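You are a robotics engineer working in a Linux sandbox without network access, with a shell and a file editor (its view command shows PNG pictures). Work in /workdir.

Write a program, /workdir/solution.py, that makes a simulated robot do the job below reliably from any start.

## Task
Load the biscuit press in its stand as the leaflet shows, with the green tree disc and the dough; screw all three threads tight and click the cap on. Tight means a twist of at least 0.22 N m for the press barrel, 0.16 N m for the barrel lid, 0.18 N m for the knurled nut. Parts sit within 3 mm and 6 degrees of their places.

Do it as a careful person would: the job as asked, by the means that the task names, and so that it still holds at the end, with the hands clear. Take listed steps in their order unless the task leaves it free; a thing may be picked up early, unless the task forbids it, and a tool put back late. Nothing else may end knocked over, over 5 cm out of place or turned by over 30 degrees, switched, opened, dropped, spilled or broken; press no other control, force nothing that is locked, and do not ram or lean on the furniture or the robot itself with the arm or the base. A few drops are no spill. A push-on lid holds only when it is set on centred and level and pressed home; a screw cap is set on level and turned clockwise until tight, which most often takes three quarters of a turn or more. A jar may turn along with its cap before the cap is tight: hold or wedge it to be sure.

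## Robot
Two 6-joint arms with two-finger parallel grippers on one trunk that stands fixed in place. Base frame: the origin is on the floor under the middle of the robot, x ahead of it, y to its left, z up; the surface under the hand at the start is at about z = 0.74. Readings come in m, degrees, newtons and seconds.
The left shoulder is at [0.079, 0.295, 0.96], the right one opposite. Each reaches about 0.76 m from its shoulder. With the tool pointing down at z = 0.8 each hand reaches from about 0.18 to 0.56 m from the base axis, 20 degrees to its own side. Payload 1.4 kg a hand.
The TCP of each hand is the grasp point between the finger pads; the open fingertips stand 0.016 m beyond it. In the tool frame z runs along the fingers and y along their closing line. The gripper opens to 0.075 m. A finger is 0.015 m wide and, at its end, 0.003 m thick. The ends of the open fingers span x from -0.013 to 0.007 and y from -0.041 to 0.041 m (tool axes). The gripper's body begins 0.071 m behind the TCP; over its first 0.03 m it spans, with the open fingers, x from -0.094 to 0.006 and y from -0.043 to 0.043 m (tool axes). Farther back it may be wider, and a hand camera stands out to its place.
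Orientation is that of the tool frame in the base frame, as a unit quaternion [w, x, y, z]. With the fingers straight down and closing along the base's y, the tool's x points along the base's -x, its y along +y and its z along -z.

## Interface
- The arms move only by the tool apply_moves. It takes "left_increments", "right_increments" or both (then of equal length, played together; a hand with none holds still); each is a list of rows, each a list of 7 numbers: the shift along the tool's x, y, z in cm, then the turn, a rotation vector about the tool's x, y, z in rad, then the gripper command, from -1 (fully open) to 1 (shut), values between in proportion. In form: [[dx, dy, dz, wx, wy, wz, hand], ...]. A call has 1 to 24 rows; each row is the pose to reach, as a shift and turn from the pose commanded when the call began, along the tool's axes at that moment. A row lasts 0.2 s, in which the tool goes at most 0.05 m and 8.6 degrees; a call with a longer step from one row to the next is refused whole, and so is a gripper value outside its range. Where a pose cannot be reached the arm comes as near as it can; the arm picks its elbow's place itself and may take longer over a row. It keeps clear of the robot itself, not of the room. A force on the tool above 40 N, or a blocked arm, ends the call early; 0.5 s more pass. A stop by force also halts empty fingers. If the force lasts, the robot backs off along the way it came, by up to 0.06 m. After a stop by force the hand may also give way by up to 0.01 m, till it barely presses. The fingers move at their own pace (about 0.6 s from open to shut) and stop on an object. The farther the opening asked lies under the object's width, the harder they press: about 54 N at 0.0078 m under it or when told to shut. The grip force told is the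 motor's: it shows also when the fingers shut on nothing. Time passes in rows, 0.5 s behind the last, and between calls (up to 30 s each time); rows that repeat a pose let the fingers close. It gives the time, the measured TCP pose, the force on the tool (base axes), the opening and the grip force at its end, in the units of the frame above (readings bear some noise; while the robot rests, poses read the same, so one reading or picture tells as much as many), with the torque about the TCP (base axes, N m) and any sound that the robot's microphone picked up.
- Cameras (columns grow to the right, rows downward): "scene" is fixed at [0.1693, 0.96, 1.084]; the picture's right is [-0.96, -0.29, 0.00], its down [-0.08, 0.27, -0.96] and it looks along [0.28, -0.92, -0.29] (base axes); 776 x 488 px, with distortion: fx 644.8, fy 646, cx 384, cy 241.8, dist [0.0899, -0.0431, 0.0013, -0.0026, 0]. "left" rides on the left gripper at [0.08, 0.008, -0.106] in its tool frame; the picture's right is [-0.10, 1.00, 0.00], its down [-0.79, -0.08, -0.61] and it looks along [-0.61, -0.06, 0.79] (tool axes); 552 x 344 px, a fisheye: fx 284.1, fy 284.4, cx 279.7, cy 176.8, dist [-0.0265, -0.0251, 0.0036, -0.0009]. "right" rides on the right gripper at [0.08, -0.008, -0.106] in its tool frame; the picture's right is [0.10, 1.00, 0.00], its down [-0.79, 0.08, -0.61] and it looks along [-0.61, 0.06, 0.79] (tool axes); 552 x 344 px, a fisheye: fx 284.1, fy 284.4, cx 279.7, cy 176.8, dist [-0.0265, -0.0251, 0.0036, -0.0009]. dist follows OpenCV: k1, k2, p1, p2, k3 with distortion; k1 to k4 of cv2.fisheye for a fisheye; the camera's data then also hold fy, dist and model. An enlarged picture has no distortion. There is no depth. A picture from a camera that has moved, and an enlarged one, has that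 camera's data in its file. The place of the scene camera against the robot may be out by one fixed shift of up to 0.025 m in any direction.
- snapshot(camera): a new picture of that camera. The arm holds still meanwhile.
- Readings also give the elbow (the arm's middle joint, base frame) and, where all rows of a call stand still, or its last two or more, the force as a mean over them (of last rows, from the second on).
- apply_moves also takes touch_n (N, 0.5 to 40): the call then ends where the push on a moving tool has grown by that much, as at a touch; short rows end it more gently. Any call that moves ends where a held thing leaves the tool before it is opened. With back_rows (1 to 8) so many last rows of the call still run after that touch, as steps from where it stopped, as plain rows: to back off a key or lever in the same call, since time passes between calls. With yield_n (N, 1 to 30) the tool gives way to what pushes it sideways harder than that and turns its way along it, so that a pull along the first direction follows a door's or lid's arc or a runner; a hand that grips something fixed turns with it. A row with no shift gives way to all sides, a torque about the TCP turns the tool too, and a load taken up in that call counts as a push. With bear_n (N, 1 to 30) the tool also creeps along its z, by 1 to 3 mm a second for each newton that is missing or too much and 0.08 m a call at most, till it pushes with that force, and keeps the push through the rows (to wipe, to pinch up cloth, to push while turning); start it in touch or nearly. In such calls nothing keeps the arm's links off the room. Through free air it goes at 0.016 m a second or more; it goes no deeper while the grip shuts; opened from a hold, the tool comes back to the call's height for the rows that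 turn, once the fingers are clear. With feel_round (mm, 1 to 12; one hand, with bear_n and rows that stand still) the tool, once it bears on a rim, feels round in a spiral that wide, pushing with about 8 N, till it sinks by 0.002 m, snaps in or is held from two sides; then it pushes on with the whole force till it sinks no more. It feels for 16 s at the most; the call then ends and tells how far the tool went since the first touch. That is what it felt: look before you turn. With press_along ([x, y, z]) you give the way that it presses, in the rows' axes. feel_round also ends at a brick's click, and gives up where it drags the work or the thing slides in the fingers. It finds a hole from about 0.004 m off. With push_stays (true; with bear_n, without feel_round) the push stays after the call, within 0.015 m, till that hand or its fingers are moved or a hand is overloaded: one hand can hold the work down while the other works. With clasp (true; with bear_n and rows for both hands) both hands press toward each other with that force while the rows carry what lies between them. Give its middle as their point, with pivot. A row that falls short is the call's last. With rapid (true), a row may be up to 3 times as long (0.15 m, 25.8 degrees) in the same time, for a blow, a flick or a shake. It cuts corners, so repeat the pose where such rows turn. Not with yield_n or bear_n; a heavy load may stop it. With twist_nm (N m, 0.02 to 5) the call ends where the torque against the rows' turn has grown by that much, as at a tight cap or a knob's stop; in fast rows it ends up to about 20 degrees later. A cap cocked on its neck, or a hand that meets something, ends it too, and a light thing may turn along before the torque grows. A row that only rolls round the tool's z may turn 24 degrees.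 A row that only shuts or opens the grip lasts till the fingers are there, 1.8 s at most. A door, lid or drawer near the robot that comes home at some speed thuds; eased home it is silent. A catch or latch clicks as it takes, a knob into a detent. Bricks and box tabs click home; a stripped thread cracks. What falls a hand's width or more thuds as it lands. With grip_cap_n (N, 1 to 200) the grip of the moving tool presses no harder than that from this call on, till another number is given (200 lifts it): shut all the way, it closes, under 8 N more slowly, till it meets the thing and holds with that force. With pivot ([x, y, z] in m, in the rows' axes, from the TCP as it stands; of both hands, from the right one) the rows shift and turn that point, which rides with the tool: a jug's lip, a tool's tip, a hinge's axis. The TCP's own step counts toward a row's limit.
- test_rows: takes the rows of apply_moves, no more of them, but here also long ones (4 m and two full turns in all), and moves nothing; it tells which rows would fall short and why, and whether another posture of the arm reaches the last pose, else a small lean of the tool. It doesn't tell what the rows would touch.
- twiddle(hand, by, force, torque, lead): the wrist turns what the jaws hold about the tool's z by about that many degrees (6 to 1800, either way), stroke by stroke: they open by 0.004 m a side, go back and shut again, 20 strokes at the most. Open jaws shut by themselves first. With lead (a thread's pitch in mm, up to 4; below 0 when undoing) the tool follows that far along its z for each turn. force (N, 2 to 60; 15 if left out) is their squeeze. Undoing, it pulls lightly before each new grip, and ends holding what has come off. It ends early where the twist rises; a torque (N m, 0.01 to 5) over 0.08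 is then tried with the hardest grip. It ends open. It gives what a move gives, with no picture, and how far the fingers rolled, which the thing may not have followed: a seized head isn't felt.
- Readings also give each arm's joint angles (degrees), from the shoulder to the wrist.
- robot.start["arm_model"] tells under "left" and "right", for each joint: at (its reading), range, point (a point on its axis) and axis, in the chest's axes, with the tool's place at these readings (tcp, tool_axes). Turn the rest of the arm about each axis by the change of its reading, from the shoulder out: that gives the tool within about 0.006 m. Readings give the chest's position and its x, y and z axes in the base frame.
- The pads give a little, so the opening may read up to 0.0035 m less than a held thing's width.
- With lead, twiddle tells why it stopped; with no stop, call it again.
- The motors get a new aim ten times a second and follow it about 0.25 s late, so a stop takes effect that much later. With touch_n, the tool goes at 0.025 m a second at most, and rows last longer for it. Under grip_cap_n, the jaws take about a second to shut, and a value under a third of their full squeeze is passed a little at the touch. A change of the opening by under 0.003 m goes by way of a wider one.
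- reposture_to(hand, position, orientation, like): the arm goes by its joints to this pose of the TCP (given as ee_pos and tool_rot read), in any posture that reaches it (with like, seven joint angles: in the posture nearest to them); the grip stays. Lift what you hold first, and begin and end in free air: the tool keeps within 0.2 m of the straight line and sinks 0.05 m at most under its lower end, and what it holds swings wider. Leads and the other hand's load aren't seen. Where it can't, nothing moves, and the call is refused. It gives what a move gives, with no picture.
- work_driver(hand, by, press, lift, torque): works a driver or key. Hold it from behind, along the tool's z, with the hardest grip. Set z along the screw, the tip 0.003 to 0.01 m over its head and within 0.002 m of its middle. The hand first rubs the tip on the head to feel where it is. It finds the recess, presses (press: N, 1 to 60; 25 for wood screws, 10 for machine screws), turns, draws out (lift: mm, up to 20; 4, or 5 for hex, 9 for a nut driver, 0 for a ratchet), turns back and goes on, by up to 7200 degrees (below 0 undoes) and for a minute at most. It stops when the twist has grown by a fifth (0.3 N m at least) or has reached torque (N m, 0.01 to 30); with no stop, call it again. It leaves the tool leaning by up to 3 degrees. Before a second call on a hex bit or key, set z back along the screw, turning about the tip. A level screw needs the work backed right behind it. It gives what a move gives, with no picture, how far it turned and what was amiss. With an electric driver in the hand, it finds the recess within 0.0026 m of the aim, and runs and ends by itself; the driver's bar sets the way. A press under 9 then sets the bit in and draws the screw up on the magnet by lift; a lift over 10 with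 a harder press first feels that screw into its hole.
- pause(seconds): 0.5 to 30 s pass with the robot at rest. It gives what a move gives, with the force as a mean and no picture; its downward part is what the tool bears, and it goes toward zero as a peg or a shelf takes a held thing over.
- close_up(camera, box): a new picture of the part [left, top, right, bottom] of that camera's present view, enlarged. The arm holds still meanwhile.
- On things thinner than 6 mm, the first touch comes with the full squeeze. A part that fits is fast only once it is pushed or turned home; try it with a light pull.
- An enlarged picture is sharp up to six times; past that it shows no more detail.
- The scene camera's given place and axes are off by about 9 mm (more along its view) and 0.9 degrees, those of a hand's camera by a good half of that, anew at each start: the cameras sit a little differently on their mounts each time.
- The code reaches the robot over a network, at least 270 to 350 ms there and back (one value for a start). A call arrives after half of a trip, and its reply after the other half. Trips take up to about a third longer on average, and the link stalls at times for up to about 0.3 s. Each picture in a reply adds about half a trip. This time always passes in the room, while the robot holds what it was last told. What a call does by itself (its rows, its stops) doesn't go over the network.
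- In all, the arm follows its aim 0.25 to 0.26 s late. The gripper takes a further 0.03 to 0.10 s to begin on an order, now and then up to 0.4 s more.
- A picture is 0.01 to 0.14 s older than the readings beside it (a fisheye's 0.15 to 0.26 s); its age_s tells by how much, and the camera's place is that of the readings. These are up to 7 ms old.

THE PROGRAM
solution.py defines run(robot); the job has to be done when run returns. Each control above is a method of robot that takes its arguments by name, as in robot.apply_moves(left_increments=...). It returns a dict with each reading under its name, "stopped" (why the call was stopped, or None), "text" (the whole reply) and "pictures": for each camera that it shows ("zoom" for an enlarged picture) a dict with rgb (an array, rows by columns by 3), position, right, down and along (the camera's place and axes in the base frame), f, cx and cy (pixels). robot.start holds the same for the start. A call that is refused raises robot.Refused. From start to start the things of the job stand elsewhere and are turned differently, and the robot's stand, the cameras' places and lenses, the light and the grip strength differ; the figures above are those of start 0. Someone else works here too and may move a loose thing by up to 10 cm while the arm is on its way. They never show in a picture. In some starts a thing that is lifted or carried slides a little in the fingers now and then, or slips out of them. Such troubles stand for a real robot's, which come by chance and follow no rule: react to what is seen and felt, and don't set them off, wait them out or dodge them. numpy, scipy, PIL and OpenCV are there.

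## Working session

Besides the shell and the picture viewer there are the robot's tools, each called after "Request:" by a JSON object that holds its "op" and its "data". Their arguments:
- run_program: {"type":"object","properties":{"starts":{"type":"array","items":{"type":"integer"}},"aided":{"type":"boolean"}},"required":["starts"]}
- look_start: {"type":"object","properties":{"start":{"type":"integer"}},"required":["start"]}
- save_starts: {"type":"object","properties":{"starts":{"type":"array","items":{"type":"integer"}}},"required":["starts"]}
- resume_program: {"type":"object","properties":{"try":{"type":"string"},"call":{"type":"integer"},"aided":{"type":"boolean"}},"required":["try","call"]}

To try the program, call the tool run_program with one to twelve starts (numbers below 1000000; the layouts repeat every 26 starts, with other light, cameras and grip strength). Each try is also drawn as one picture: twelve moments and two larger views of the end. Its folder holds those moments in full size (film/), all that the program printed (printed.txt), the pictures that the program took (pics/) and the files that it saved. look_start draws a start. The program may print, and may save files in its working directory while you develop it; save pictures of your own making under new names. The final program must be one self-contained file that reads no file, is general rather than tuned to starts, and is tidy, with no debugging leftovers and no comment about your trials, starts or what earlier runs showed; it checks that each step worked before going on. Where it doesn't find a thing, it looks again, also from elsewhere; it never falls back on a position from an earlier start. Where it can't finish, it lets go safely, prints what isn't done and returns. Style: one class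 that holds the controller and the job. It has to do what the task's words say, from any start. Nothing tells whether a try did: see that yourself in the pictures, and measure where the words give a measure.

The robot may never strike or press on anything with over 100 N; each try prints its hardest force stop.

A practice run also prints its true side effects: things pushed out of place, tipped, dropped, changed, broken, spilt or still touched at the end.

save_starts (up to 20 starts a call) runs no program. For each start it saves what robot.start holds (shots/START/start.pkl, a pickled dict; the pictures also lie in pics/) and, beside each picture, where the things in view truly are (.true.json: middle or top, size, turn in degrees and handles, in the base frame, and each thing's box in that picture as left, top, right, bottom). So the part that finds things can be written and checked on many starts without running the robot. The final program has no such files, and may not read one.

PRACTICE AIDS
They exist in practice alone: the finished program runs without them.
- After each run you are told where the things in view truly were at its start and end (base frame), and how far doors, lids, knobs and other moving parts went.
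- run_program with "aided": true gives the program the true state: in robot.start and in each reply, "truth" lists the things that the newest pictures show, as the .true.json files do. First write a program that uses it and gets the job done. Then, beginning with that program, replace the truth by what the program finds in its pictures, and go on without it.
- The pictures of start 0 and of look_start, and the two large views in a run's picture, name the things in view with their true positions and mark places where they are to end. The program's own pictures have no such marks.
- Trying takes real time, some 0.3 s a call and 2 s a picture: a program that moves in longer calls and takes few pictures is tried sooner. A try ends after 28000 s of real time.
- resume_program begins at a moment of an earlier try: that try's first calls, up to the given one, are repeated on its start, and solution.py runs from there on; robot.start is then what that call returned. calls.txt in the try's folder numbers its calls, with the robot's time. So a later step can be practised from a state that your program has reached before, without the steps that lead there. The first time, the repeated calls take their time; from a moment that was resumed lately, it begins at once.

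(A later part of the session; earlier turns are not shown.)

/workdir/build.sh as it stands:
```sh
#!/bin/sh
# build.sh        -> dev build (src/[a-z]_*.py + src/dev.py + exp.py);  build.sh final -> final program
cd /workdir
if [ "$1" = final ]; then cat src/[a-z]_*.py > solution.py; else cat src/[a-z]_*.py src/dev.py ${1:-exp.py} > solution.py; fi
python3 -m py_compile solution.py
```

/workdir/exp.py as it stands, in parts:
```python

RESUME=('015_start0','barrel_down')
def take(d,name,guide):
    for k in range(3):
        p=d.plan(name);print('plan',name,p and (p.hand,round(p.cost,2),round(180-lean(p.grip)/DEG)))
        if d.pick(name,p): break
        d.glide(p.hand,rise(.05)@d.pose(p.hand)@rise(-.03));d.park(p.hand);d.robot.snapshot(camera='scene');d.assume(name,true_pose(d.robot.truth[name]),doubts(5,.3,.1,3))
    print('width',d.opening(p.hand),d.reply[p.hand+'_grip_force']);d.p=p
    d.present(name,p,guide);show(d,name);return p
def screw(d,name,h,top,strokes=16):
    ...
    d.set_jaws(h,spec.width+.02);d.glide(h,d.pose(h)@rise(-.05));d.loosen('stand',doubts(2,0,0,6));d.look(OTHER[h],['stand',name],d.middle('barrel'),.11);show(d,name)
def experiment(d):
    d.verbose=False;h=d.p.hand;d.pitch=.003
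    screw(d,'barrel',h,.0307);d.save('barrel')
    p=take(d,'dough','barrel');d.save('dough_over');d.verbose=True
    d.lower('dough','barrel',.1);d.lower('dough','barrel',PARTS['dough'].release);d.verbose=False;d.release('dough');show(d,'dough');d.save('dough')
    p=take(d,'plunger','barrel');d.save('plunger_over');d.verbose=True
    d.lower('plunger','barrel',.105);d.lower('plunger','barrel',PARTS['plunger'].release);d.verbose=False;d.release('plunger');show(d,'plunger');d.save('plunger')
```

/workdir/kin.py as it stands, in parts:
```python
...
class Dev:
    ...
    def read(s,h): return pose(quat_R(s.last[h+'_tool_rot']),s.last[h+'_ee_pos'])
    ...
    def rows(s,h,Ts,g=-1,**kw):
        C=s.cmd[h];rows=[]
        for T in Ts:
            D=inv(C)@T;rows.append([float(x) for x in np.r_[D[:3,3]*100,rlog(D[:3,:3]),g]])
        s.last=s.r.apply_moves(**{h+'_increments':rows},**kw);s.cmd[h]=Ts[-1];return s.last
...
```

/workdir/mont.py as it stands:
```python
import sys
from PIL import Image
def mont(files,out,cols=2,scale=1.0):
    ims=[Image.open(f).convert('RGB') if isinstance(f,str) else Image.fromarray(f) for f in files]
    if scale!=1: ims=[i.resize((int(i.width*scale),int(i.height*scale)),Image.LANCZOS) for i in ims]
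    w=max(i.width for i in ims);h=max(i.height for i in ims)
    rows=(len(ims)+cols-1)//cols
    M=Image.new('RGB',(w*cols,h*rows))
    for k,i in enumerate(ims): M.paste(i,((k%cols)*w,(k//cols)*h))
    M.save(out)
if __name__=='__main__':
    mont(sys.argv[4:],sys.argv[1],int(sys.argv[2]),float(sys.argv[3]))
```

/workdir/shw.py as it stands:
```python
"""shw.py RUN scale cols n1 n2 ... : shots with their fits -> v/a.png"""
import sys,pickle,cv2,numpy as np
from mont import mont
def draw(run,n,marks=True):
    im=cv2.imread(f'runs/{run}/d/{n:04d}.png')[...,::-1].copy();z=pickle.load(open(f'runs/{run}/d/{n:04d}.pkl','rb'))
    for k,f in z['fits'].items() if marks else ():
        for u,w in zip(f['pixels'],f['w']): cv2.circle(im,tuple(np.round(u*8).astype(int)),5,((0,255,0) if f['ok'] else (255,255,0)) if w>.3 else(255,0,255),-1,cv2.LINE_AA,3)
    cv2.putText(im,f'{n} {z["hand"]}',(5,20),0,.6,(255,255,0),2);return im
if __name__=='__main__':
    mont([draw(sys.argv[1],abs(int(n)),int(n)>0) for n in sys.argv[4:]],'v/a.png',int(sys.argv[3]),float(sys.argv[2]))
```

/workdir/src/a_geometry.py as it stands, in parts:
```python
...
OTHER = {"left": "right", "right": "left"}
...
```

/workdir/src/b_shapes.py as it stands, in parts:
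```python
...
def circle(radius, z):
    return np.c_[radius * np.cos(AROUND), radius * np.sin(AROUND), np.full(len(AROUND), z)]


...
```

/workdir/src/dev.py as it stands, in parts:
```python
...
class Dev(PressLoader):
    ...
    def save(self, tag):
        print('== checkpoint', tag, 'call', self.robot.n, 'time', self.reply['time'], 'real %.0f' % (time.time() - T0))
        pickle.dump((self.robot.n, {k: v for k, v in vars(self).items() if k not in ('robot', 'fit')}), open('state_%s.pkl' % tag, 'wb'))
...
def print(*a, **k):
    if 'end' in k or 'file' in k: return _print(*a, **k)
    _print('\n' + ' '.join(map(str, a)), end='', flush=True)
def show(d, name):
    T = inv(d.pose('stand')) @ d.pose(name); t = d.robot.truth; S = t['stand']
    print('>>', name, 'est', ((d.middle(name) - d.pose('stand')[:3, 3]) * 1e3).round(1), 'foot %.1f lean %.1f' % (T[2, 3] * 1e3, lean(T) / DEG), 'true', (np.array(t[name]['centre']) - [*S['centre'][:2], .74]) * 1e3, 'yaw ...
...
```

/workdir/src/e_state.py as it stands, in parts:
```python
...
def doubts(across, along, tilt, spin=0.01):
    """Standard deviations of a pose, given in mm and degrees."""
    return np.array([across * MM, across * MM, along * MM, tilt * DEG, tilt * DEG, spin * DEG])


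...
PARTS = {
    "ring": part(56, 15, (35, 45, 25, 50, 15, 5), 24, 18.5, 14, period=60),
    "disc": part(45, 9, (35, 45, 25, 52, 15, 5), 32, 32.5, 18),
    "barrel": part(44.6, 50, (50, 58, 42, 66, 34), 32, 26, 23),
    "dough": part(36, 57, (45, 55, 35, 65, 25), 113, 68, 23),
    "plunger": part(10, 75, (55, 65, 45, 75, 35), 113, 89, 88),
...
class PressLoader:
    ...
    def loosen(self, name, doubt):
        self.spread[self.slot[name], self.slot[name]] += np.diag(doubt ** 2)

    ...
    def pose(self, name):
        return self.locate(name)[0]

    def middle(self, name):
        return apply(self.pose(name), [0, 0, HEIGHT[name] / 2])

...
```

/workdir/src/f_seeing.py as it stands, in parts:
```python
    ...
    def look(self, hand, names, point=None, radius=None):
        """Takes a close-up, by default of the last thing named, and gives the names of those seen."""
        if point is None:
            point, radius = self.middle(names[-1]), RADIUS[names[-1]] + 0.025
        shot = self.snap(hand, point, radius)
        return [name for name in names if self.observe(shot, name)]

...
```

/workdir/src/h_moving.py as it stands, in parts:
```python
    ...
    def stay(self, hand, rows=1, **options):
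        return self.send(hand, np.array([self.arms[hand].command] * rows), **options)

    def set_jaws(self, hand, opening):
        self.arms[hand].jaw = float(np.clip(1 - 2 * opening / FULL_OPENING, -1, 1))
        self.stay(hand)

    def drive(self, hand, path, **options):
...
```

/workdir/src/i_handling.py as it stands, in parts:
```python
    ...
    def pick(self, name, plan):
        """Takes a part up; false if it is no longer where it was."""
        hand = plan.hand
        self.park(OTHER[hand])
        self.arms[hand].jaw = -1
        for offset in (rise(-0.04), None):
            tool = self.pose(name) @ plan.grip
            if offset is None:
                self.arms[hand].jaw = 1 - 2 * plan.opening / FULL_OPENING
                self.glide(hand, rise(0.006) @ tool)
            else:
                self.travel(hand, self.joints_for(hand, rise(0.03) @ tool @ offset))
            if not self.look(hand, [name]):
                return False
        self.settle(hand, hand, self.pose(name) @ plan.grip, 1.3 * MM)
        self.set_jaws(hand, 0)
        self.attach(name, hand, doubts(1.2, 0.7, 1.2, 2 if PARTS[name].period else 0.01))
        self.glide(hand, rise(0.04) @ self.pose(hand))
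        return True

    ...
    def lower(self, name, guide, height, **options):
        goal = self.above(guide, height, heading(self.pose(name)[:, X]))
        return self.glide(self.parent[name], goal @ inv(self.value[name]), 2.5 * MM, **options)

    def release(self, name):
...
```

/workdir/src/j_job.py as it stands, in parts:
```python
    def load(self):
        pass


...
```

Request:
{"op": "resume_program", "data": {"try": "015_start0", "call": 142, "aided": true}}

```text
start 0: the program ran to its end; ended at 487 s after 114 calls; force stops 0; side effects: bp dough broken; picture: runs/017_start0/film.png
truly, at the start (base frame, m): filling stand middle [0.421, 0.078, 0.752], turned 164.0 degrees; disc ring middle [0.31, 0.33, 0.749], turned -86.0 degrees; tree disc middle [0.523, 0.338, 0.76], turned -80.0 degrees; chilled dough roll middle [0.489, 0.523, 0.772], turned -20.0 degrees; press plunger middle [0.366, -0.205, 0.807], turned -42.0 degrees; finger bar middle [0.523, -0.134, 0.744], turned -121.0 degrees; press barrel middle [0.377, 0.243, 0.785], turned -148.0 degrees; barrel lid middle [0.592, 0.155, 0.757], turned -73.0 degrees; knurled nut middle [0.287, -0.14, 0.746], turned -178.0 degrees; push cap middle [0.37, -0.078, 0.753], turned -21.0 degrees; heart disc middle [0.536, 0.261, 0.76], turned -80.0 degrees; disc rest middle [0.523, 0.338, 0.749], turned -80.0 degrees; star disc middle [0.51, 0.415, 0.76], turned -80.0 degrees; dough coaster middle [0.35, 0.475, 0.743], turned -90.0 degrees
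truly, at the end (base frame, m): filling stand middle [0.422, 0.078, 0.752], turned 164.0 degrees; disc ring middle [0.421, 0.078, 0.763], turned -138.0 degrees; tree disc middle [0.422, 0.078, 0.76], turned -88.0 degrees; chilled dough roll middle [0.423, 0.08, 0.795], turned -91.0 degrees; press plunger middle [0.422, 0.079, 0.895], turned -6.0 degrees; finger bar middle [0.523, -0.134, 0.744], turned -121.0 degrees; press barrel middle [0.421, 0.078, 0.808], turned -8.0 degrees; barrel lid middle [0.592, 0.155, 0.757], turned -73.0 degrees; knurled nut middle [0.287, -0.14, 0.746], turned -178.0 degrees; push cap middle [0.37, -0.078, 0.753], turned -21.0 degrees; heart disc middle [0.536, 0.261, 0.76], turned -80.0 degrees; disc rest middle [0.523, 0.338, 0.749], turned -80.0 degrees; star disc middle [0.51, 0.415, 0.76], turned -80.0 degrees; biscuit press leaflet middle [0.779, 0.031, 0.873], turned -100.0 degrees; dough coaster middle [0.35, 0.475, 0.743], turned -90.0 degrees
calls 256 pics 24 real 215 in calls 212
```

```bash
cd /workdir && ./lg
```

```text
stroke 0 True 60..-25 tot 24 dz 0.37 twist 0.062 w 0.0444 [-3.5, -2.6, 2.4]
   #144l stand 0.78/0/0.4 barrel 0.67/0/0.9
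>> barrel est [ 1.3  0.5 75.6] foot 30.6 lean 0.4 true [ 1.  1. 76.] yaw 160.0 tilt 1 stand [0.421, 0.078] 164.0
regrip miss [0.1  0.27 0.22]
stroke 1 True 60..-25 tot 109 dz -0.74 twist 0.066 w 0.0439 [-1.6, -2.4, 3.4]
regrip miss [-0.19 -0.64  1.31]
stroke 2 True 60..-25 tot 193 dz -0.94 twist 0.067 w 0.0443 [-1.3, -1.0, 3.2]
   #153l stand 0.79/0/0.2 barrel 0.65/3/1.6
>> barrel est [ 0.7  0.1 74.5] foot 29.5 lean 0.3 true [ 0.  0. 74.] yaw -8.0 tilt 1 stand [0.421, 0.078] 164.0
regrip miss [-0.4  -0.24  1.11]
stroke 3 True 60..-25 tot 278 dz -0.97 twist 0.073 w 0.0445 [-1.2, -1.7, 2.7]
regrip miss [-0.93 -0.25  0.42]
stroke 4 True 60..-25 tot 362 dz -0.95 twist 0.105 w 0.0444 [-2.0, -1.2, 3.1]
   #162l stand 0.79/0/0.4 barrel 0.64/1/1.8
>> barrel est [ 0.7  0.  73. ] foot 28.0 lean 0.3 true [-1.  0. 73.] yaw -176.0 tilt 0 stand [0.422, 0.078] 164.0
regrip miss [-0.37 -0.54  0.53]
stroke 5 True 60..-25 tot 446 dz -0.85 twist 0.090 w 0.0440 [-3.3, -4.1, 3.3]
regrip miss [-0.16 -0.94  0.13]
stroke 6 True 60..-25 tot 531 dz -0.85 twist 0.072 w 0.0443 [-2.4, -3.1, 2.7]
   #171l stand 0.79/0/0.2 barrel 0.62/1/1.8
>> barrel est [ 0.9  0.  71.4] foot 26.4 lean 0.3 true [ 0.  0. 71.] yaw 16.0 tilt 0 stand [0.422, 0.078] 164.0
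regrip miss [-0.43 -0.52  0.73]
stroke 7 True 60..-25 tot 615 dz -0.85 twist 0.063 w 0.0446 [-2.5, -3.3, 2.1]
regrip miss [-0.68  0.19  0.95]
stroke 8 True 60..-25 tot 700 dz -0.96 twist 0.140 w 0.0443 [-1.8, -3.9, 3.0]
   #180l stand 0.80/0/0.2 barrel 0.62/1/1.6
>> barrel est [ 0.8 -0.1 70.2] foot 25.2 lean 0.4 true [-1.  0. 70.] yaw -153.0 tilt 0 stand [0.422, 0.078] 164.0
regrip miss [-0.03 -0.29  0.84]
stroke 9 True 60..-25 tot 784 dz -1.16 twist 0.077 w 0.0442 [-3.2, -2.6, 2.9]
regrip miss [-0.23 -0.19  0.65]
stroke 10 True 60..-25 tot 869 dz -0.84 twist 0.103 w 0.0446 [-3.6, -3.6, 2.4]
   #189l stand 0.79/0/0.3 barrel 0.61/1/1.8
>> barrel est [ 1.  -0.1 68.6] foot 23.6 lean 0.3 true [ 0.  0. 68.] yaw 38.0 tilt 0 stand [0.422, 0.078] 164.0
regrip miss [-0.61  0.21  1.09]
   #193 apply_moves stopped in row 9 (right hand): the torque grew by the amount asked; the commanded pose is now the measured one 
   #193 right 17 {'twist_nm': 0.2} p [416.56  73.36 821.08] lag [-2.04  4.09 -7.31] F [-0.9, -0.3, 0.1] M [-0.01, 0.0, -0.02] w 0.0446 53.9
stroke 11 False 60..-25 tot 908 dz -0.13 twist -0.024 w 0.0446 [-0.9, -0.3, 0.1]
   #194l stand 0.79/0/0.1 barrel 0.64/1/0.8
>> barrel est [ 0.7 -0.5 68.7] foot 23.7 lean 0.6 true [-1.  0. 68.] yaw -1.0 tilt 1 stand [0.422, 0.078] 164.0
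0 turned 18.49 twist 0.236 [0.1, -1.0, 3.4] [-0.23, 0.08, 0.23]
1 turned 15.44 twist 0.418 [1.7, 0.1, 1.8] [-0.26, 0.12, 0.41]
2 turned 12.20 twist 0.674 [-0.8, -2.7, 3.7] [-0.24, 0.1, 0.66]
   #200l stand 0.80/0/0.1 barrel 0.52/5/1.0
>> barrel est [ 0.7 -0.3 68.3] foot 23.3 lean 0.4 true [-1.  0. 68.] yaw -8.0 tilt 0 stand [0.422, 0.078] 164.0
== checkpoint barrel call 200 time 387.7 real 142
plan dough ('left', np.float64(0.89), 45)
   #203l dough 0.75/6/9.4
   #205l dough 0.78/2/0.7
width 0.0118 54.0
   #213r stand 0.85/3/1.9 barrel 0.43/2/0.7 dough 0.43/2/2.8
   #214l stand 0.77/1/0.9 MISS-barrel 0.38/1/0.5 MISS-dough 0.13/0/0.6
   #217r stand 0.75/1/0.3 barrel 0.41/1/0.3 MISS-dough 0.38/2/1.3
   #218l MISS-stand 0.37/0/0.4 MISS-barrel 0.36/3/1.1 MISS-dough 0.13/0/0.6
>> dough est [  0.   -0.4 148.1] foot 115.6 lean 1.3 true [  1.   1. 149.] yaw -91.0 tilt 2 stand [0.422, 0.078] 164.0
== checkpoint dough_over call 220 time 427.6 real 169
   #221 left 7 {} p [416.46  81.82 904.56] lag [ 1.07 -3.79 -2.43] F [-1.1, 0.3, 1.0] M [0.04, 0.09, -0.02] w 0.0118 55.2
   #222 left 14 {} p [416.07  81.93 872.57] lag [ 1.24 -3.43 -2.32] F [0.5, 0.3, 0.3] M [0.02, 0.03, 0.0] w 0.0118 54.1
   #226r stand 0.75/1/0.2 ring 0.48/1/0.5 MISS-disc 0.00 barrel 0.45/1/0.3 MISS-dough 0.36/1/2.2
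   #227l stand 0.76/3/1.2 MISS-ring 0.28/0/0.8 MISS-disc 0.00 barrel 0.41/1/0.3 MISS-dough 0.22/5/2.2
>> dough est [ 0.   0.1 55.5] foot 23.0 lean 0.0 true [ 1.  2. 55.] yaw -91.0 tilt 0 stand [0.422, 0.078] 164.0
== checkpoint dough call 227 time 437.6 real 178
plan plunger ('left', np.float64(0.0), 55)
   #230l plunger 0.58/5/5.8
   #232l plunger 0.67/3/2.2
width 0.0088 53.6
   #240r stand 0.85/1/0.8 barrel 0.45/0/0.2 plunger 0.61/2/2.4
   #241l MISS-stand 0.00 MISS-barrel 0.38/1/1.0 plunger 0.60/3/1.8
   #245r stand 0.85/0/0.4 barrel 0.42/0/0.3 plunger 0.59/4/1.3
   #246l MISS-stand 0.00 MISS-barrel 0.17/0/0.6 plunger 0.53/2/1.7
>> plunger est [  0.6  -0.  184.6] foot 117.1 lean 0.6 true [  1.   1. 185.] yaw -6.0 tilt 1 stand [0.422, 0.078] 164.0
== checkpoint plunger_over call 249 time 477.5 real 206
   #250 left 5 {} p [416.48  81.84 921.44] lag [ 0.45 -2.81 -3.04] F [-0.1, 0.2, 1.2] M [0.03, 0.06, -0.01] w 0.0088 54.3
   #251 left 6 {} p [417.    81.94 906.22] lag [-0.13 -2.59 -3.8 ] F [0.6, 0.8, -0.2] M [0.04, 0.03, 0.0] w 0.0088 53.9
   #255r stand 0.80/0/0.1 MISS-ring 0.00 MISS-disc 0.00 barrel 0.41/1/0.8 dough 0.91/3/3.2 plunger 0.62/0/0.4
   #256l MISS-stand 0.00 MISS-ring 0.00 MISS-disc 0.00 MISS-barrel 0.32/1/0.9 MISS-dough 0.31/1/0.6 MISS-plunger 0.36/1/0.7
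>> plunger est [ -0.1  -0.3 155.9] foot 88.4 lean 0.3 true [  0.   1. 155.] yaw -6.0 tilt 0 stand [0.422, 0.078] 164.0
== checkpoint plunger call 256 time 485.7 real 215
```

View /workdir/runs/017_start0/film.png

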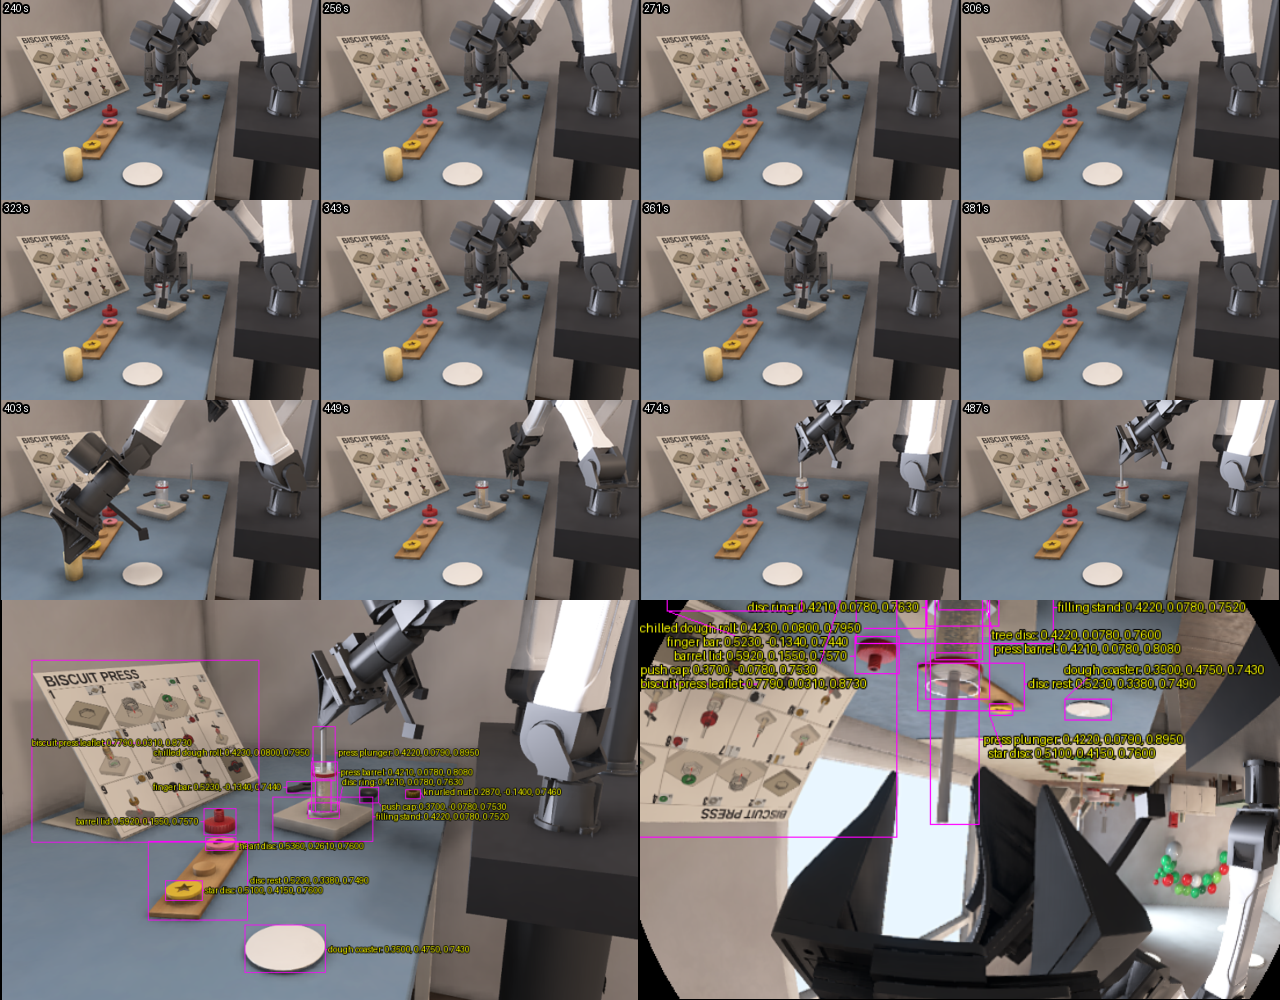

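```bash
cd /workdir && python3 - <<'E'
p='src/h_moving.py';s=open(p).read()
s=s.replace('''    def set_jaws(self, hand, opening):''','''    def set_jaws(self, hand, opening, squeeze=200):''')
s=s.replace('''        self.stay(hand)
''','''        self.stay(hand, grip_cap_n=squeeze)
''')
open(p,'w').write(s)
p='src/i_handling.py';s=open(p).read()
s=s.replace('''        self.set_jaws(hand, 0)
''','''        self.set_jaws(hand, 0, 4 if name == "dough" else 200)
''')
open(p,'w').write(s)
s=open('exp.py').read()
s=s.replace("RESUME=('015_start0','barrel_down')","RESUME=('017_start0','barrel')")
s=s[:s.index('def experiment')]+'''def experiment(d):
    d.verbose=True
    p=take(d,'dough','barrel');d.verbose=False
    d.lower('dough','barrel',PARTS['dough'].release);d.release('dough');show(d,'dough');d.save('dough')
    p=take(d,'plunger','barrel')
    d.lower('plunger','barrel',PARTS['plunger'].release);d.release('plunger');show(d,'plunger');d.save('plunger')
    p=take(d,'lid','plunger');d.save('lid_over');d.verbose=True;h=p.hand
    for z in (.2,.16,.12,.114,.110,.106,.102):
        d.lower('lid','barrel' if z<.15 else 'plunger',z);show(d,'lid')
        if z in (.12,.102): d.loosen('lid',doubts(.5,.5,.5));d.look(OTHER[h],['stand','barrel','lid'],d.middle('barrel')+[0,0,.02],.1);show(d,'lid')
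    d.save('lid_down');d.verbose=False
    screw(d,'lid',h,d.pose('lid')[2,3]-d.pose('stand')[2,3]);d.save('lid')
'''
open('exp.py','w').write(s)
E
./build.sh
```

```text
(no output)
```

Request:
{"op": "resume_program", "data": {"try": "017_start0", "call": 200, "aided": true}}

```text
start 0: the program ran to its end; ended at 502 s after 48 calls; force stops 0; side effects: bp barrel is still touched; picture: runs/018_start0/film.png
truly, at the start (base frame, m): filling stand middle [0.421, 0.078, 0.752], turned 164.0 degrees; disc ring middle [0.31, 0.33, 0.749], turned -86.0 degrees; tree disc middle [0.523, 0.338, 0.76], turned -80.0 degrees; chilled dough roll middle [0.489, 0.523, 0.772], turned -20.0 degrees; press plunger middle [0.366, -0.205, 0.807], turned -42.0 degrees; finger bar middle [0.523, -0.134, 0.744], turned -121.0 degrees; press barrel middle [0.377, 0.243, 0.785], turned -148.0 degrees; barrel lid middle [0.592, 0.155, 0.757], turned -73.0 degrees; knurled nut middle [0.287, -0.14, 0.746], turned -178.0 degrees; push cap middle [0.37, -0.078, 0.753], turned -21.0 degrees; heart disc middle [0.536, 0.261, 0.76], turned -80.0 degrees; disc rest middle [0.523, 0.338, 0.749], turned -80.0 degrees; star disc middle [0.51, 0.415, 0.76], turned -80.0 degrees; dough coaster middle [0.35, 0.475, 0.743], turned -90.0 degrees
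truly, at the end (base frame, m): filling stand middle [0.422, 0.078, 0.752], turned 164.0 degrees; disc ring middle [0.291, 0.364, 0.947], turned -86.0 degrees; tree disc middle [0.291, 0.364, 0.945], turned -36.0 degrees; chilled dough roll middle [0.292, 0.362, 0.98], turned -36.0 degrees; press plunger middle [0.363, -0.237, 0.807], turned -35.0 degrees; finger bar middle [0.523, -0.134, 0.744], turned -121.0 degrees; press barrel middle [0.294, 0.364, 0.992], turned 45.0 degrees; barrel lid middle [0.592, 0.155, 0.757], turned -73.0 degrees; knurled nut middle [0.287, -0.14, 0.746], turned -178.0 degrees; push cap middle [0.37, -0.076, 0.753], turned -21.0 degrees; dough coaster middle [0.35, 0.475, 0.743], turned -90.0 degrees; star disc middle [0.51, 0.415, 0.76], turned -80.0 degrees; disc rest middle [0.523, 0.338, 0.749], turned -80.0 degrees; heart disc middle [0.536, 0.261, 0.76], turned -80.0 degrees
^^^^^^^^^^^^^^^^^^^^^^^^^^
  File "solution.py", line 979, in call
    t0 = time.time(); r = getattr(s.r, name)(**kw); s.real += time.time() - t0; s.n += 1; s.take(r); s.pics += name == 'close_up'
                          ~~~~~~~~~~~~~~~~~~^^^^^^
           ~~~~~~~~~~~~^^
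Refused: row 1 steps farther than a row can; nothing moved

calls 247 pics 13 real 104 in calls 101
```

```bash
cd /workdir && ./lg
```

```text
plan dough ('left', np.float64(0.89), 45)
   #201 right 21 {} p [ 297.13 -362.95 1059.81] lag [-2.18 -0.42  2.47] F [0.0, 0.1, -0.9] M [-0.04, -0.05, 0.03] w 0.0647 0.1
   #202 left 20 {} p [458.35 506.81 863.93] lag [ 2.37  1.22 -3.66] F [-0.4, -1.2, 1.3] M [-0.01, 0.01, -0.01] w 0.075 0.1
   #203l dough 0.76/6/9.4
   #204 left 6 {} p [478.5  528.25 812.02] lag [ 3.78  0.55 -4.32] F [-1.4, -0.5, 1.2] M [-0.04, 0.03, 0.04] w 0.0558 0.0
   #205l dough 0.80/2/0.6
   #206 left 4 {} p [481.06 529.16 806.69] lag [-1.85 -3.63 -8.63] F [0.0, 0.0, 1.6] M [-0.07, 0.04, 0.0] w 0.0558 0.1
   #207 left 4 {} p [481.38 528.65 805.87] lag [ -2.07  -5.3  -10.77] F [-0.6, -0.1, 2.0] M [0.0, 0.03, -0.03] w 0.0558 0.0
   #208 left 4 {} p [480.79 527.26 802.52] lag [-1.58 -4.93 -8.68] F [-0.2, 0.0, 0.4] M [-0.03, 0.04, -0.02] w 0.0558 0.1
   #209 left 1 {'grip_cap_n': 4} p [480.   526.76 801.14] lag [-0.78 -4.43 -7.28] F [-0.5, -0.2, 2.7] M [0.02, 0.06, -0.01] w 0.0315 6.8
   #210 left 4 {} p [475.24 523.4  833.01] lag [ 6.8   0.86 10.07] F [-0.4, -0.7, -1.2] M [-0.01, -0.02, -0.02] w 0.0307 3.6
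width 0.0307 3.6
   #211 left 20 {} p [413.1   87.54 924.61] lag [ 4.31 -4.85  2.23] F [-1.3, 0.4, -0.7] M [0.03, -0.01, -0.02] w 0.0307 3.6
   #212 right 16 {} p [376.2  -32.08 946.17] lag [-3.09  1.05 -2.88] F [0.7, -0.3, 0.2] M [-0.03, 0.07, -0.01] w 0.0647 0.0
   #213r stand 0.81/2/1.6 barrel 0.43/2/0.9 dough 0.68/6/6.3
   #214l stand 0.83/1/0.8 MISS-barrel 0.36/2/0.8 dough 0.47/3/1.7
   #215 left 4 {} p [413.98  85.07 914.77] lag [ 0.3  -4.38 -2.26] F [-0.2, -0.1, 1.0] M [0.0, 0.02, -0.03] w 0.0307 3.9
   #216 left 4 {} p [416.39  79.72 918.01] lag [-0.16 -3.92 -3.03] F [0.2, 0.3, 0.1] M [0.03, 0.03, -0.02] w 0.0307 3.3
   #217r stand 0.81/1/0.2 barrel 0.41/0/0.2 dough 0.76/1/2.2
   #218l MISS-stand 0.31/0/0.3 MISS-barrel 0.30/2/0.9 dough 0.50/0/0.3
>> dough est [  1.3  -0.2 148.5] foot 116.0 lean 1.1 true [  0.  -1. 148.] yaw -86.0 tilt 1 stand [0.422, 0.078] 164.0
   #223r stand 0.60/1/0.5 MISS-ring 0.05/0/0.0 MISS-disc 0.00 MISS-barrel 0.05/0/0.6 MISS-dough 0.09/0/1.2
   #224l stand 0.56/1/1.0 MISS-ring 0.13/0/0.3 MISS-disc 0.00 MISS-barrel 0.15/0/0.1 MISS-dough 0.12/2/2.4
>> dough est [ 0.   0.1 55.5] foot 23.0 lean 0.0 true [-29.  16.  82.] yaw -87.0 tilt 5 stand [0.422, 0.078] 164.0
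== checkpoint dough call 224 time 443.3 real 42
plan plunger ('left', np.float64(0.0), 55)
   #227l MISS-plunger 0.15/9/15.6
   #230 snapshot taken 
plan plunger ('left', np.float64(0.0), 55)
   #233l MISS-plunger 0.21/12/18.1
   #237 snapshot taken 
plan plunger ('left', np.float64(0.0), 55)
   #240l MISS-plunger 0.22/13/18.8
   #244 snapshot taken 
width 0.0355 0.0
   #246r MISS-stand 0.00 MISS-barrel 0.00 plunger 0.56/3/2.3
   #247l MISS-stand 0.40/4/3.5 MISS-barrel 0.05/0/0.4 MISS-plunger 0.00Traceback (most recent call last):
  File "solution.py", line 1035, in run
    try: experiment(d)
         ~~~~~~~~~~^^^
  File "solution.py", line 1073, in experiment
    p=take(d,'plunger','barrel')
  File "solution.py", line 1048, in take
    d.present(name,p,guide);show(d,name);return p
    ~~~~~~~~~^^^^^^^^^^^^^^
  File "solution.py", line 917, in present
    self.settle(hand, name, goal)
    ~~~~~~~~~~~^^^^^^^^^^^^^^^^^^
  File "solution.py", line 775, in settle
    self.drive(hand, path)
    ~~~~~~~~~~^^^^^^^^^^^^
  File "solution.py", line 756, in drive
    return self.send(hand, shift(*arm.bias) @ frames(hand, path + lead)[6], **options)
           ~~~~~~~~~^^^^^^^^^^^^^^^^^^^^^^^^^^^^^^^^^^^^^^^^^^^^^^^^^^^^^^^^^^^^^^^^^^
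  File "solution.py", line 992, in send
    q0 = self.arms[hand].joints; ok = super().send(hand, aims, **o); a = self.arms[hand]
                                      ~~~~~~~~~~~~^^^^^^^^^^^^^^^^^
  File "solution.py", line 737, in send
    self.reply = self.robot.apply_moves(**{hand + "_increments": rows.round(6).tolist()}, **options)
                 ~~~~~~~~~~~~~~~~~~~~~~^^^^^^^^^^^^^^^^^^^^^^^^^^^^^^^^^^^^^^^^^^^^^^^^^^^^^^^^^^^^^
  File "solution.py", line 979, in call
    t0 = time.time(); r = getattr(s.r, name)(**kw); s.real += time.time() - t0; s.n += 1; s.take(r); s.pics += name == 'close_up'
                          ~~~~~~~~~~~~~~~~~~^^^^^^
           ~~~~~~~~~~~~^^
Refused: row 1 steps farther than a row can; nothing moved
```

```bash
cd /workdir && python3 shw.py 018_start0 0.7 3 217 218 -223; python3 - <<'E'
import pickle
for r in pickle.load(open('/workdir/runs/018_start0/rows.pkl','rb')):
    if 216<=r['n']<=223: print(r['n'],{k[5:]:v for k,v in r['reply'].items() if k in('left_ee_pos','left_force','left_grip_width','left_grip_force')})
E
```

```text
216 {'ee_pos': [0.4184, 0.0747, 0.9215], 'force': [0.2, 0.3, 0.1], 'grip_width': 0.0307, 'grip_force': 3.3}
219 {'ee_pos': [0.4178, 0.0757, 0.8717], 'force': [-1.5, 0.5, 0.9], 'grip_width': 0.0307, 'grip_force': 3.3}
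220 {'ee_pos': [0.4173, 0.0749, 0.8717], 'force': [0.0, 0.1, 1.1], 'grip_width': 0.0355, 'grip_force': 0.1}
221 {'ee_pos': [0.3886, 0.0941, 0.8984], 'force': [1.7, -0.6, -1.8], 'grip_width': 0.0355, 'grip_force': 0.1}
222 {'ee_pos': [0.3877, 0.0945, 0.8985], 'force': [1.8, -0.9, -1.6], 'grip_width': 0.0355, 'grip_force': 0.0}
```

View /workdir/v/a.png

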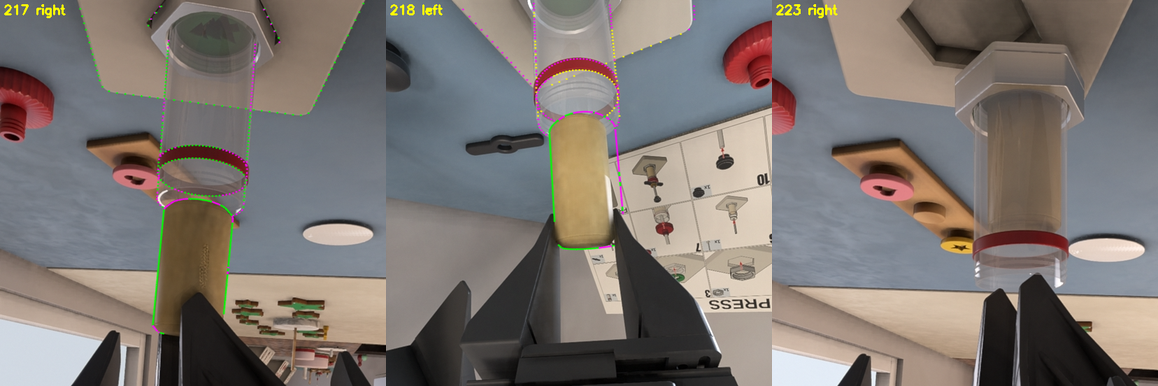

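```bash
cd /workdir
python3 - <<'E'
s=open('exp.py').read()
s=s.replace("RESUME=('017_start0','barrel')","RESUME=('017_start0','plunger')")
a=s.index('def experiment');b=s.index("    p=take(d,'lid'")
s=s[:a]+'def experiment(d):\n    d.verbose=False\n'+s[b:]
open('exp.py','w').write(s)
E
./build.sh
```

```text
(no output)
```

Request:
{"op": "resume_program", "data": {"try": "017_start0", "call": 256, "aided": true}}

```text
start 0: the program ran to its end; ended at 674 s after 82 calls; force stops 0; side effects: bp dough broken; picture: runs/019_start0/film.png
truly, at the start (base frame, m): filling stand middle [0.421, 0.078, 0.752], turned 164.0 degrees; disc ring middle [0.31, 0.33, 0.749], turned -86.0 degrees; tree disc middle [0.523, 0.338, 0.76], turned -80.0 degrees; chilled dough roll middle [0.489, 0.523, 0.772], turned -20.0 degrees; press plunger middle [0.366, -0.205, 0.807], turned -42.0 degrees; finger bar middle [0.523, -0.134, 0.744], turned -121.0 degrees; press barrel middle [0.377, 0.243, 0.785], turned -148.0 degrees; barrel lid middle [0.592, 0.155, 0.757], turned -73.0 degrees; knurled nut middle [0.287, -0.14, 0.746], turned -178.0 degrees; push cap middle [0.37, -0.078, 0.753], turned -21.0 degrees; heart disc middle [0.536, 0.261, 0.76], turned -80.0 degrees; disc rest middle [0.523, 0.338, 0.749], turned -80.0 degrees; star disc middle [0.51, 0.415, 0.76], turned -80.0 degrees; dough coaster middle [0.35, 0.475, 0.743], turned -90.0 degrees
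truly, at the end (base frame, m): filling stand middle [0.422, 0.078, 0.752], turned 163.0 degrees; disc ring middle [0.422, 0.078, 0.763], turned -139.0 degrees; tree disc middle [0.422, 0.078, 0.76], turned -89.0 degrees; chilled dough roll middle [0.423, 0.082, 0.795], turned -92.0 degrees; press plunger middle [0.422, 0.079, 0.895], turned -5.0 degrees; finger bar middle [0.523, -0.134, 0.744], turned -121.0 degrees; press barrel middle [0.422, 0.078, 0.808], turned -9.0 degrees; barrel lid middle [0.422, 0.078, 0.861], turned 93.0 degrees; knurled nut middle [0.287, -0.14, 0.746], turned -178.0 degrees; push cap middle [0.37, -0.078, 0.753], turned -21.0 degrees; heart disc middle [0.536, 0.261, 0.76], turned -80.0 degrees; disc rest middle [0.523, 0.338, 0.749], turned -80.0 degrees; star disc middle [0.51, 0.415, 0.76], turned -80.0 degrees; biscuit press leaflet middle [0.779, 0.031, 0.873], turned -100.0 degrees; dough coaster middle [0.35, 0.475, 0.743], turned -90.0 degrees
calls 338 pics 15 real 234 in calls 232
```

```bash
cd /workdir && ./lg
```

```text
plan lid ('left', np.float64(1.12), 52)
   #259l lid 0.65/1/4.7
   #261l lid 0.53/3/1.5
width 0.0165 54.0
   #269r MISS-stand 0.00 plunger 0.66/0/0.7 lid 0.79/0/1.1
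   #270l MISS-stand 0.00 plunger 0.71/1/0.8 lid 0.69/1/0.7
   #274r MISS-stand 0.00 plunger 0.67/0/0.2 lid 0.68/2/1.2
   #275l MISS-stand 0.00 plunger 0.82/1/1.1 lid 0.65/0/0.2
>> lid est [  0.1   0.1 243.4] foot 225.9 lean 0.4 true [  0.   2. 243.] yaw -86.0 tilt 0 stand [0.422, 0.078] 164.0
== checkpoint lid_over call 276 time 521.7 real 36
   #277 left 11 {} p [415.59  83.71 973.32] lag [-0.43 -2.71 -4.53] F [0.1, 0.7, 0.3] M [-0.03, 0.01, -0.04] w 0.0165 53.6
>> lid est [ -0.9   0.4 215.8] foot 198.3 lean 0.5 true [ -1.   2. 216.] yaw -86.0 tilt 1 stand [0.422, 0.078] 164.0
   #278 left 16 {} p [415.79  84.19 933.65] lag [-1.06 -2.89 -5.19] F [0.1, 0.3, 1.1] M [0.02, 0.05, 0.02] w 0.0165 54.3
>> lid est [ -0.8   1.  176.1] foot 158.6 lean 0.9 true [ -1.   2. 176.] yaw -86.0 tilt 1 stand [0.422, 0.078] 164.0
   #279 left 16 {} p [415.39  83.88 893.41] lag [-1.08 -2.72 -4.73] F [0.5, -0.2, 1.6] M [0.02, 0.03, -0.02] w 0.0165 53.9
>> lid est [ -1.2   0.6 135.9] foot 118.4 lean 0.7 true [  0.   2. 136.] yaw -85.0 tilt 1 stand [0.422, 0.078] 164.0
   #280r MISS-stand 0.00 barrel 0.43/0/1.1 lid 0.71/2/1.4
>> lid est [ -0.3   0.6 136.8] foot 119.3 lean 0.5 true [  0.   2. 136.] yaw -85.0 tilt 1 stand [0.422, 0.078] 164.0
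   #281 left 3 {} p [416.29  83.4  887.93] lag [-2.58 -2.39 -5.59] F [-0.4, -0.1, 1.2] M [0.02, 0.01, -0.01] w 0.0165 54.4
>> lid est [  0.2   0.1 130.7] foot 113.2 lean 0.3 true [  0.   2. 130.] yaw -85.0 tilt 0 stand [0.422, 0.078] 164.0
   #282 left 2 {} p [416.38  82.02 885.66] lag [-2.69 -1.06 -7.25] F [-1.9, 1.1, 4.0] M [0.06, 0.2, -0.02] w 0.0165 54.2
>> lid est [  0.3  -1.3 128.4] foot 110.9 lean 0.1 true [  0.   0. 128.] yaw -85.0 tilt 0 stand [0.422, 0.078] 164.0
   #283 left 3 {} p [416.76  82.22 885.4 ] lag [ -2.77  -0.74 -11.02] F [-1.4, 0.9, 5.7] M [0.09, 0.24, -0.02] w 0.0165 53.9
>> lid est [  0.8  -1.2 128.2] foot 110.7 lean 0.3 true [  0.   0. 128.] yaw -85.0 tilt 0 stand [0.422, 0.078] 164.0
   #284 left 4 {} p [417.55  81.01 885.41] lag [ -3.67   0.35 -15.1 ] F [-4.0, 2.4, 5.8] M [0.19, 0.25, -0.06] w 0.0165 54.9
>> lid est [  1.7  -2.5 128.3] foot 110.8 lean 0.8 true [  1.  -1. 128.] yaw -85.0 tilt 1 stand [0.422, 0.078] 164.0
   #285r MISS-stand 0.00 MISS-barrel 0.00 lid 0.61/3/1.0
>> lid est [  1.8  -2.1 128.8] foot 111.3 lean 0.1 true [  1.  -1. 128.] yaw -85.0 tilt 1 stand [0.422, 0.078] 164.0
== checkpoint lid_down call 285 time 539.3 real 66
stroke 0 True 55..-40 tot 40 dz -0.35 twist 0.080 w 0.0165 [-4.1, 1.6, 2.2]
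   #287r MISS-stand 0.00 lid 0.71/1/1.1
>> lid est [  1.4  -2.2 128.3] foot 110.8 lean 0.5 true [  0.  -1. 128.] yaw -124.0 tilt 1 stand [0.422, 0.078] 164.0
regrip miss [0.5  3.43 0.57]
stroke 1 True 55..-40 tot 135 dz -1.89 twist 0.073 w 0.0165 [-0.5, -0.5, 0.6]
regrip miss [-0.28  2.75  0.18]
stroke 2 True 55..-40 tot 231 dz -1.89 twist 0.032 w 0.0166 [-0.1, -2.3, 0.2]
   #296r MISS-stand 0.00 lid 0.69/2/2.0
>> lid est [  1.3  -2.1 127.1] foot 109.6 lean 0.4 true [  0.   0. 126.] yaw 46.0 tilt 0 stand [0.422, 0.078] 164.0
regrip miss [0.91 2.16 0.38]
stroke 3 True 55..-40 tot 326 dz -1.80 twist 0.088 w 0.0167 [-1.5, -0.5, -0.1]
regrip miss [-0.19  2.76  0.9 ]
stroke 4 True 55..-40 tot 422 dz -2.19 twist 0.044 w 0.0165 [-0.6, -1.0, 0.0]
   #305r MISS-stand 0.00 lid 0.63/1/1.7
>> lid est [  1.2  -2.  125.8] foot 108.3 lean 0.2 true [ -1.   1. 125.] yaw -144.0 tilt 0 stand [0.422, 0.078] 164.0
regrip miss [0.46 2.47 0.45]
stroke 5 True 55..-40 tot 517 dz -1.77 twist 0.077 w 0.0164 [-2.5, -2.1, 0.1]
regrip miss [0.09 2.66 1.77]
stroke 6 True 55..-40 tot 612 dz -2.26 twist 0.084 w 0.0161 [-2.4, -1.1, 0.1]
   #314r MISS-stand 0.00 lid 0.63/2/2.2
>> lid est [  1.3  -2.  124. ] foot 106.5 lean 0.2 true [ -1.   0. 123.] yaw 27.0 tilt 0 stand [0.422, 0.078] 164.0
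regrip miss [0.28 3.82 0.82]
stroke 7 True 55..-40 tot 708 dz -1.99 twist 0.058 w 0.0165 [-1.3, -1.4, 0.3]
regrip miss [0.76 2.72 1.37]
stroke 8 True 55..-40 tot 803 dz -1.81 twist 0.099 w 0.0169 [-1.4, -1.2, 0.4]
   #323r MISS-stand 0.00 lid 0.57/1/2.1
>> lid est [  1.3  -2.  122.7] foot 105.2 lean 0.2 true [ -1.   1. 122.] yaw -162.0 tilt 0 stand [0.422, 0.078] 164.0
regrip miss [0.08 3.76 0.69]
stroke 9 True 55..-40 tot 898 dz -1.90 twist 0.207 w 0.0168 [-1.2, -0.8, 0.3]
regrip miss [1.66 2.53 1.51]
   #331 apply_moves stopped in row 2 (left hand): the torque grew by the amount asked; the commanded pose is now the measured one 
   #331 left 20 {'twist_nm': 0.2} p [416.11  79.73 877.7 ] lag [ 1.91  7.   -4.63] F [-0.6, -0.1, 0.2] M [0.0, 0.01, 0.02] w 0.0167 54.1
stroke 10 False 55..-40 tot 900 dz -0.30 twist 0.021 w 0.0167 [-0.6, -0.1, 0.2]
   #332r MISS-stand 0.00 lid 0.63/1/2.7
>> lid est [  1.3  -1.8 122.8] foot 105.3 lean 0.3 true [  0.   3. 121.] yaw 103.0 tilt 1 stand [0.422, 0.078] 164.0
0 turned 49.87 twist 0.125 [0.1, -1.9, 1.2] [0.06, 0.07, 0.12]
1 turned 46.46 twist 0.263 [1.5, -2.0, 1.5] [0.09, 0.11, 0.26]
2 turned 42.99 twist 0.263 [0.3, -1.4, 1.1] [0.04, 0.02, 0.26]
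   #338r MISS-stand 0.00 lid 0.63/2/1.8
>> lid est [  1.3  -1.8 122.4] foot 104.9 lean 0.2 true [  0.   0. 121.] yaw 93.0 tilt 0 stand [0.422, 0.078] 163.0
== checkpoint lid call 338 time 673.2 real 234
```

```bash
cd /workdir && cat > c8.py <<'E'
import pickle,numpy as np,matplotlib;matplotlib.use('Agg')
import matplotlib.pyplot as plt
E
python3 c8.py; cat > c8.py <<'E'
import pickle,numpy as np,cv2,sys
D=np.pi/180
R=[r for run in sys.argv[1:] for r in pickle.load(open(f'runs/{run}/rows.pkl','rb'))]
im=np.full((2*260,6*260,3),255,np.uint8)
for hi,h in enumerate(('left','right')):
  for j in range(6):
    ox,oy=j*260,hi*260;cv2.rectangle(im,(ox,oy),(ox+259,oy+259),(0,0,0))
    for v in (-1,-.5,0,.5,1): cv2.line(im,(ox,int(oy+130-v*90)),(ox+259,int(oy+130-v*90)),(200,200,200))
    rs=[r for r in R if r['hand']==h and len(r['aims'])>3 and not r['o']]
    q=np.array([r['q'][j] for r in rs]);lo,hh=q.min(),q.max();cv2.putText(im,'J%d %.0f..%.0f'%(j+1,lo/D,hh/D),(ox+4,oy+14),0,.45,(0,0,0))
    for r in rs:
        v=(r['aims'][-1,j]-r['aims'][-2,j])/D;e=(r['aims'][-1,j]-r['q'][j])/D
        cv2.circle(im,(int(ox+5+250*(r['q'][j]-lo)/(hh-lo)),int(oy+130-np.clip(e,-1.4,1.4)*90)),2,(0,0,255) if v>.15 else (255,0,0) if v<-.15 else (0,160,0),-1)
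cv2.imwrite('v/a.png',im)
E
python3 c8.py 013_start0 015_start0 017_start0 019_start0
```

```text
Traceback (most recent call last):
  File "/workdir/c8.py", line 1, in <module>
    import pickle,numpy as np,matplotlib;matplotlib.use('Agg')
    ^^^^^^^^^^^^^^^^^^^^^^^^^^^^^^^^^^^^
ModuleNotFoundError: No module named 'matplotlib'
```

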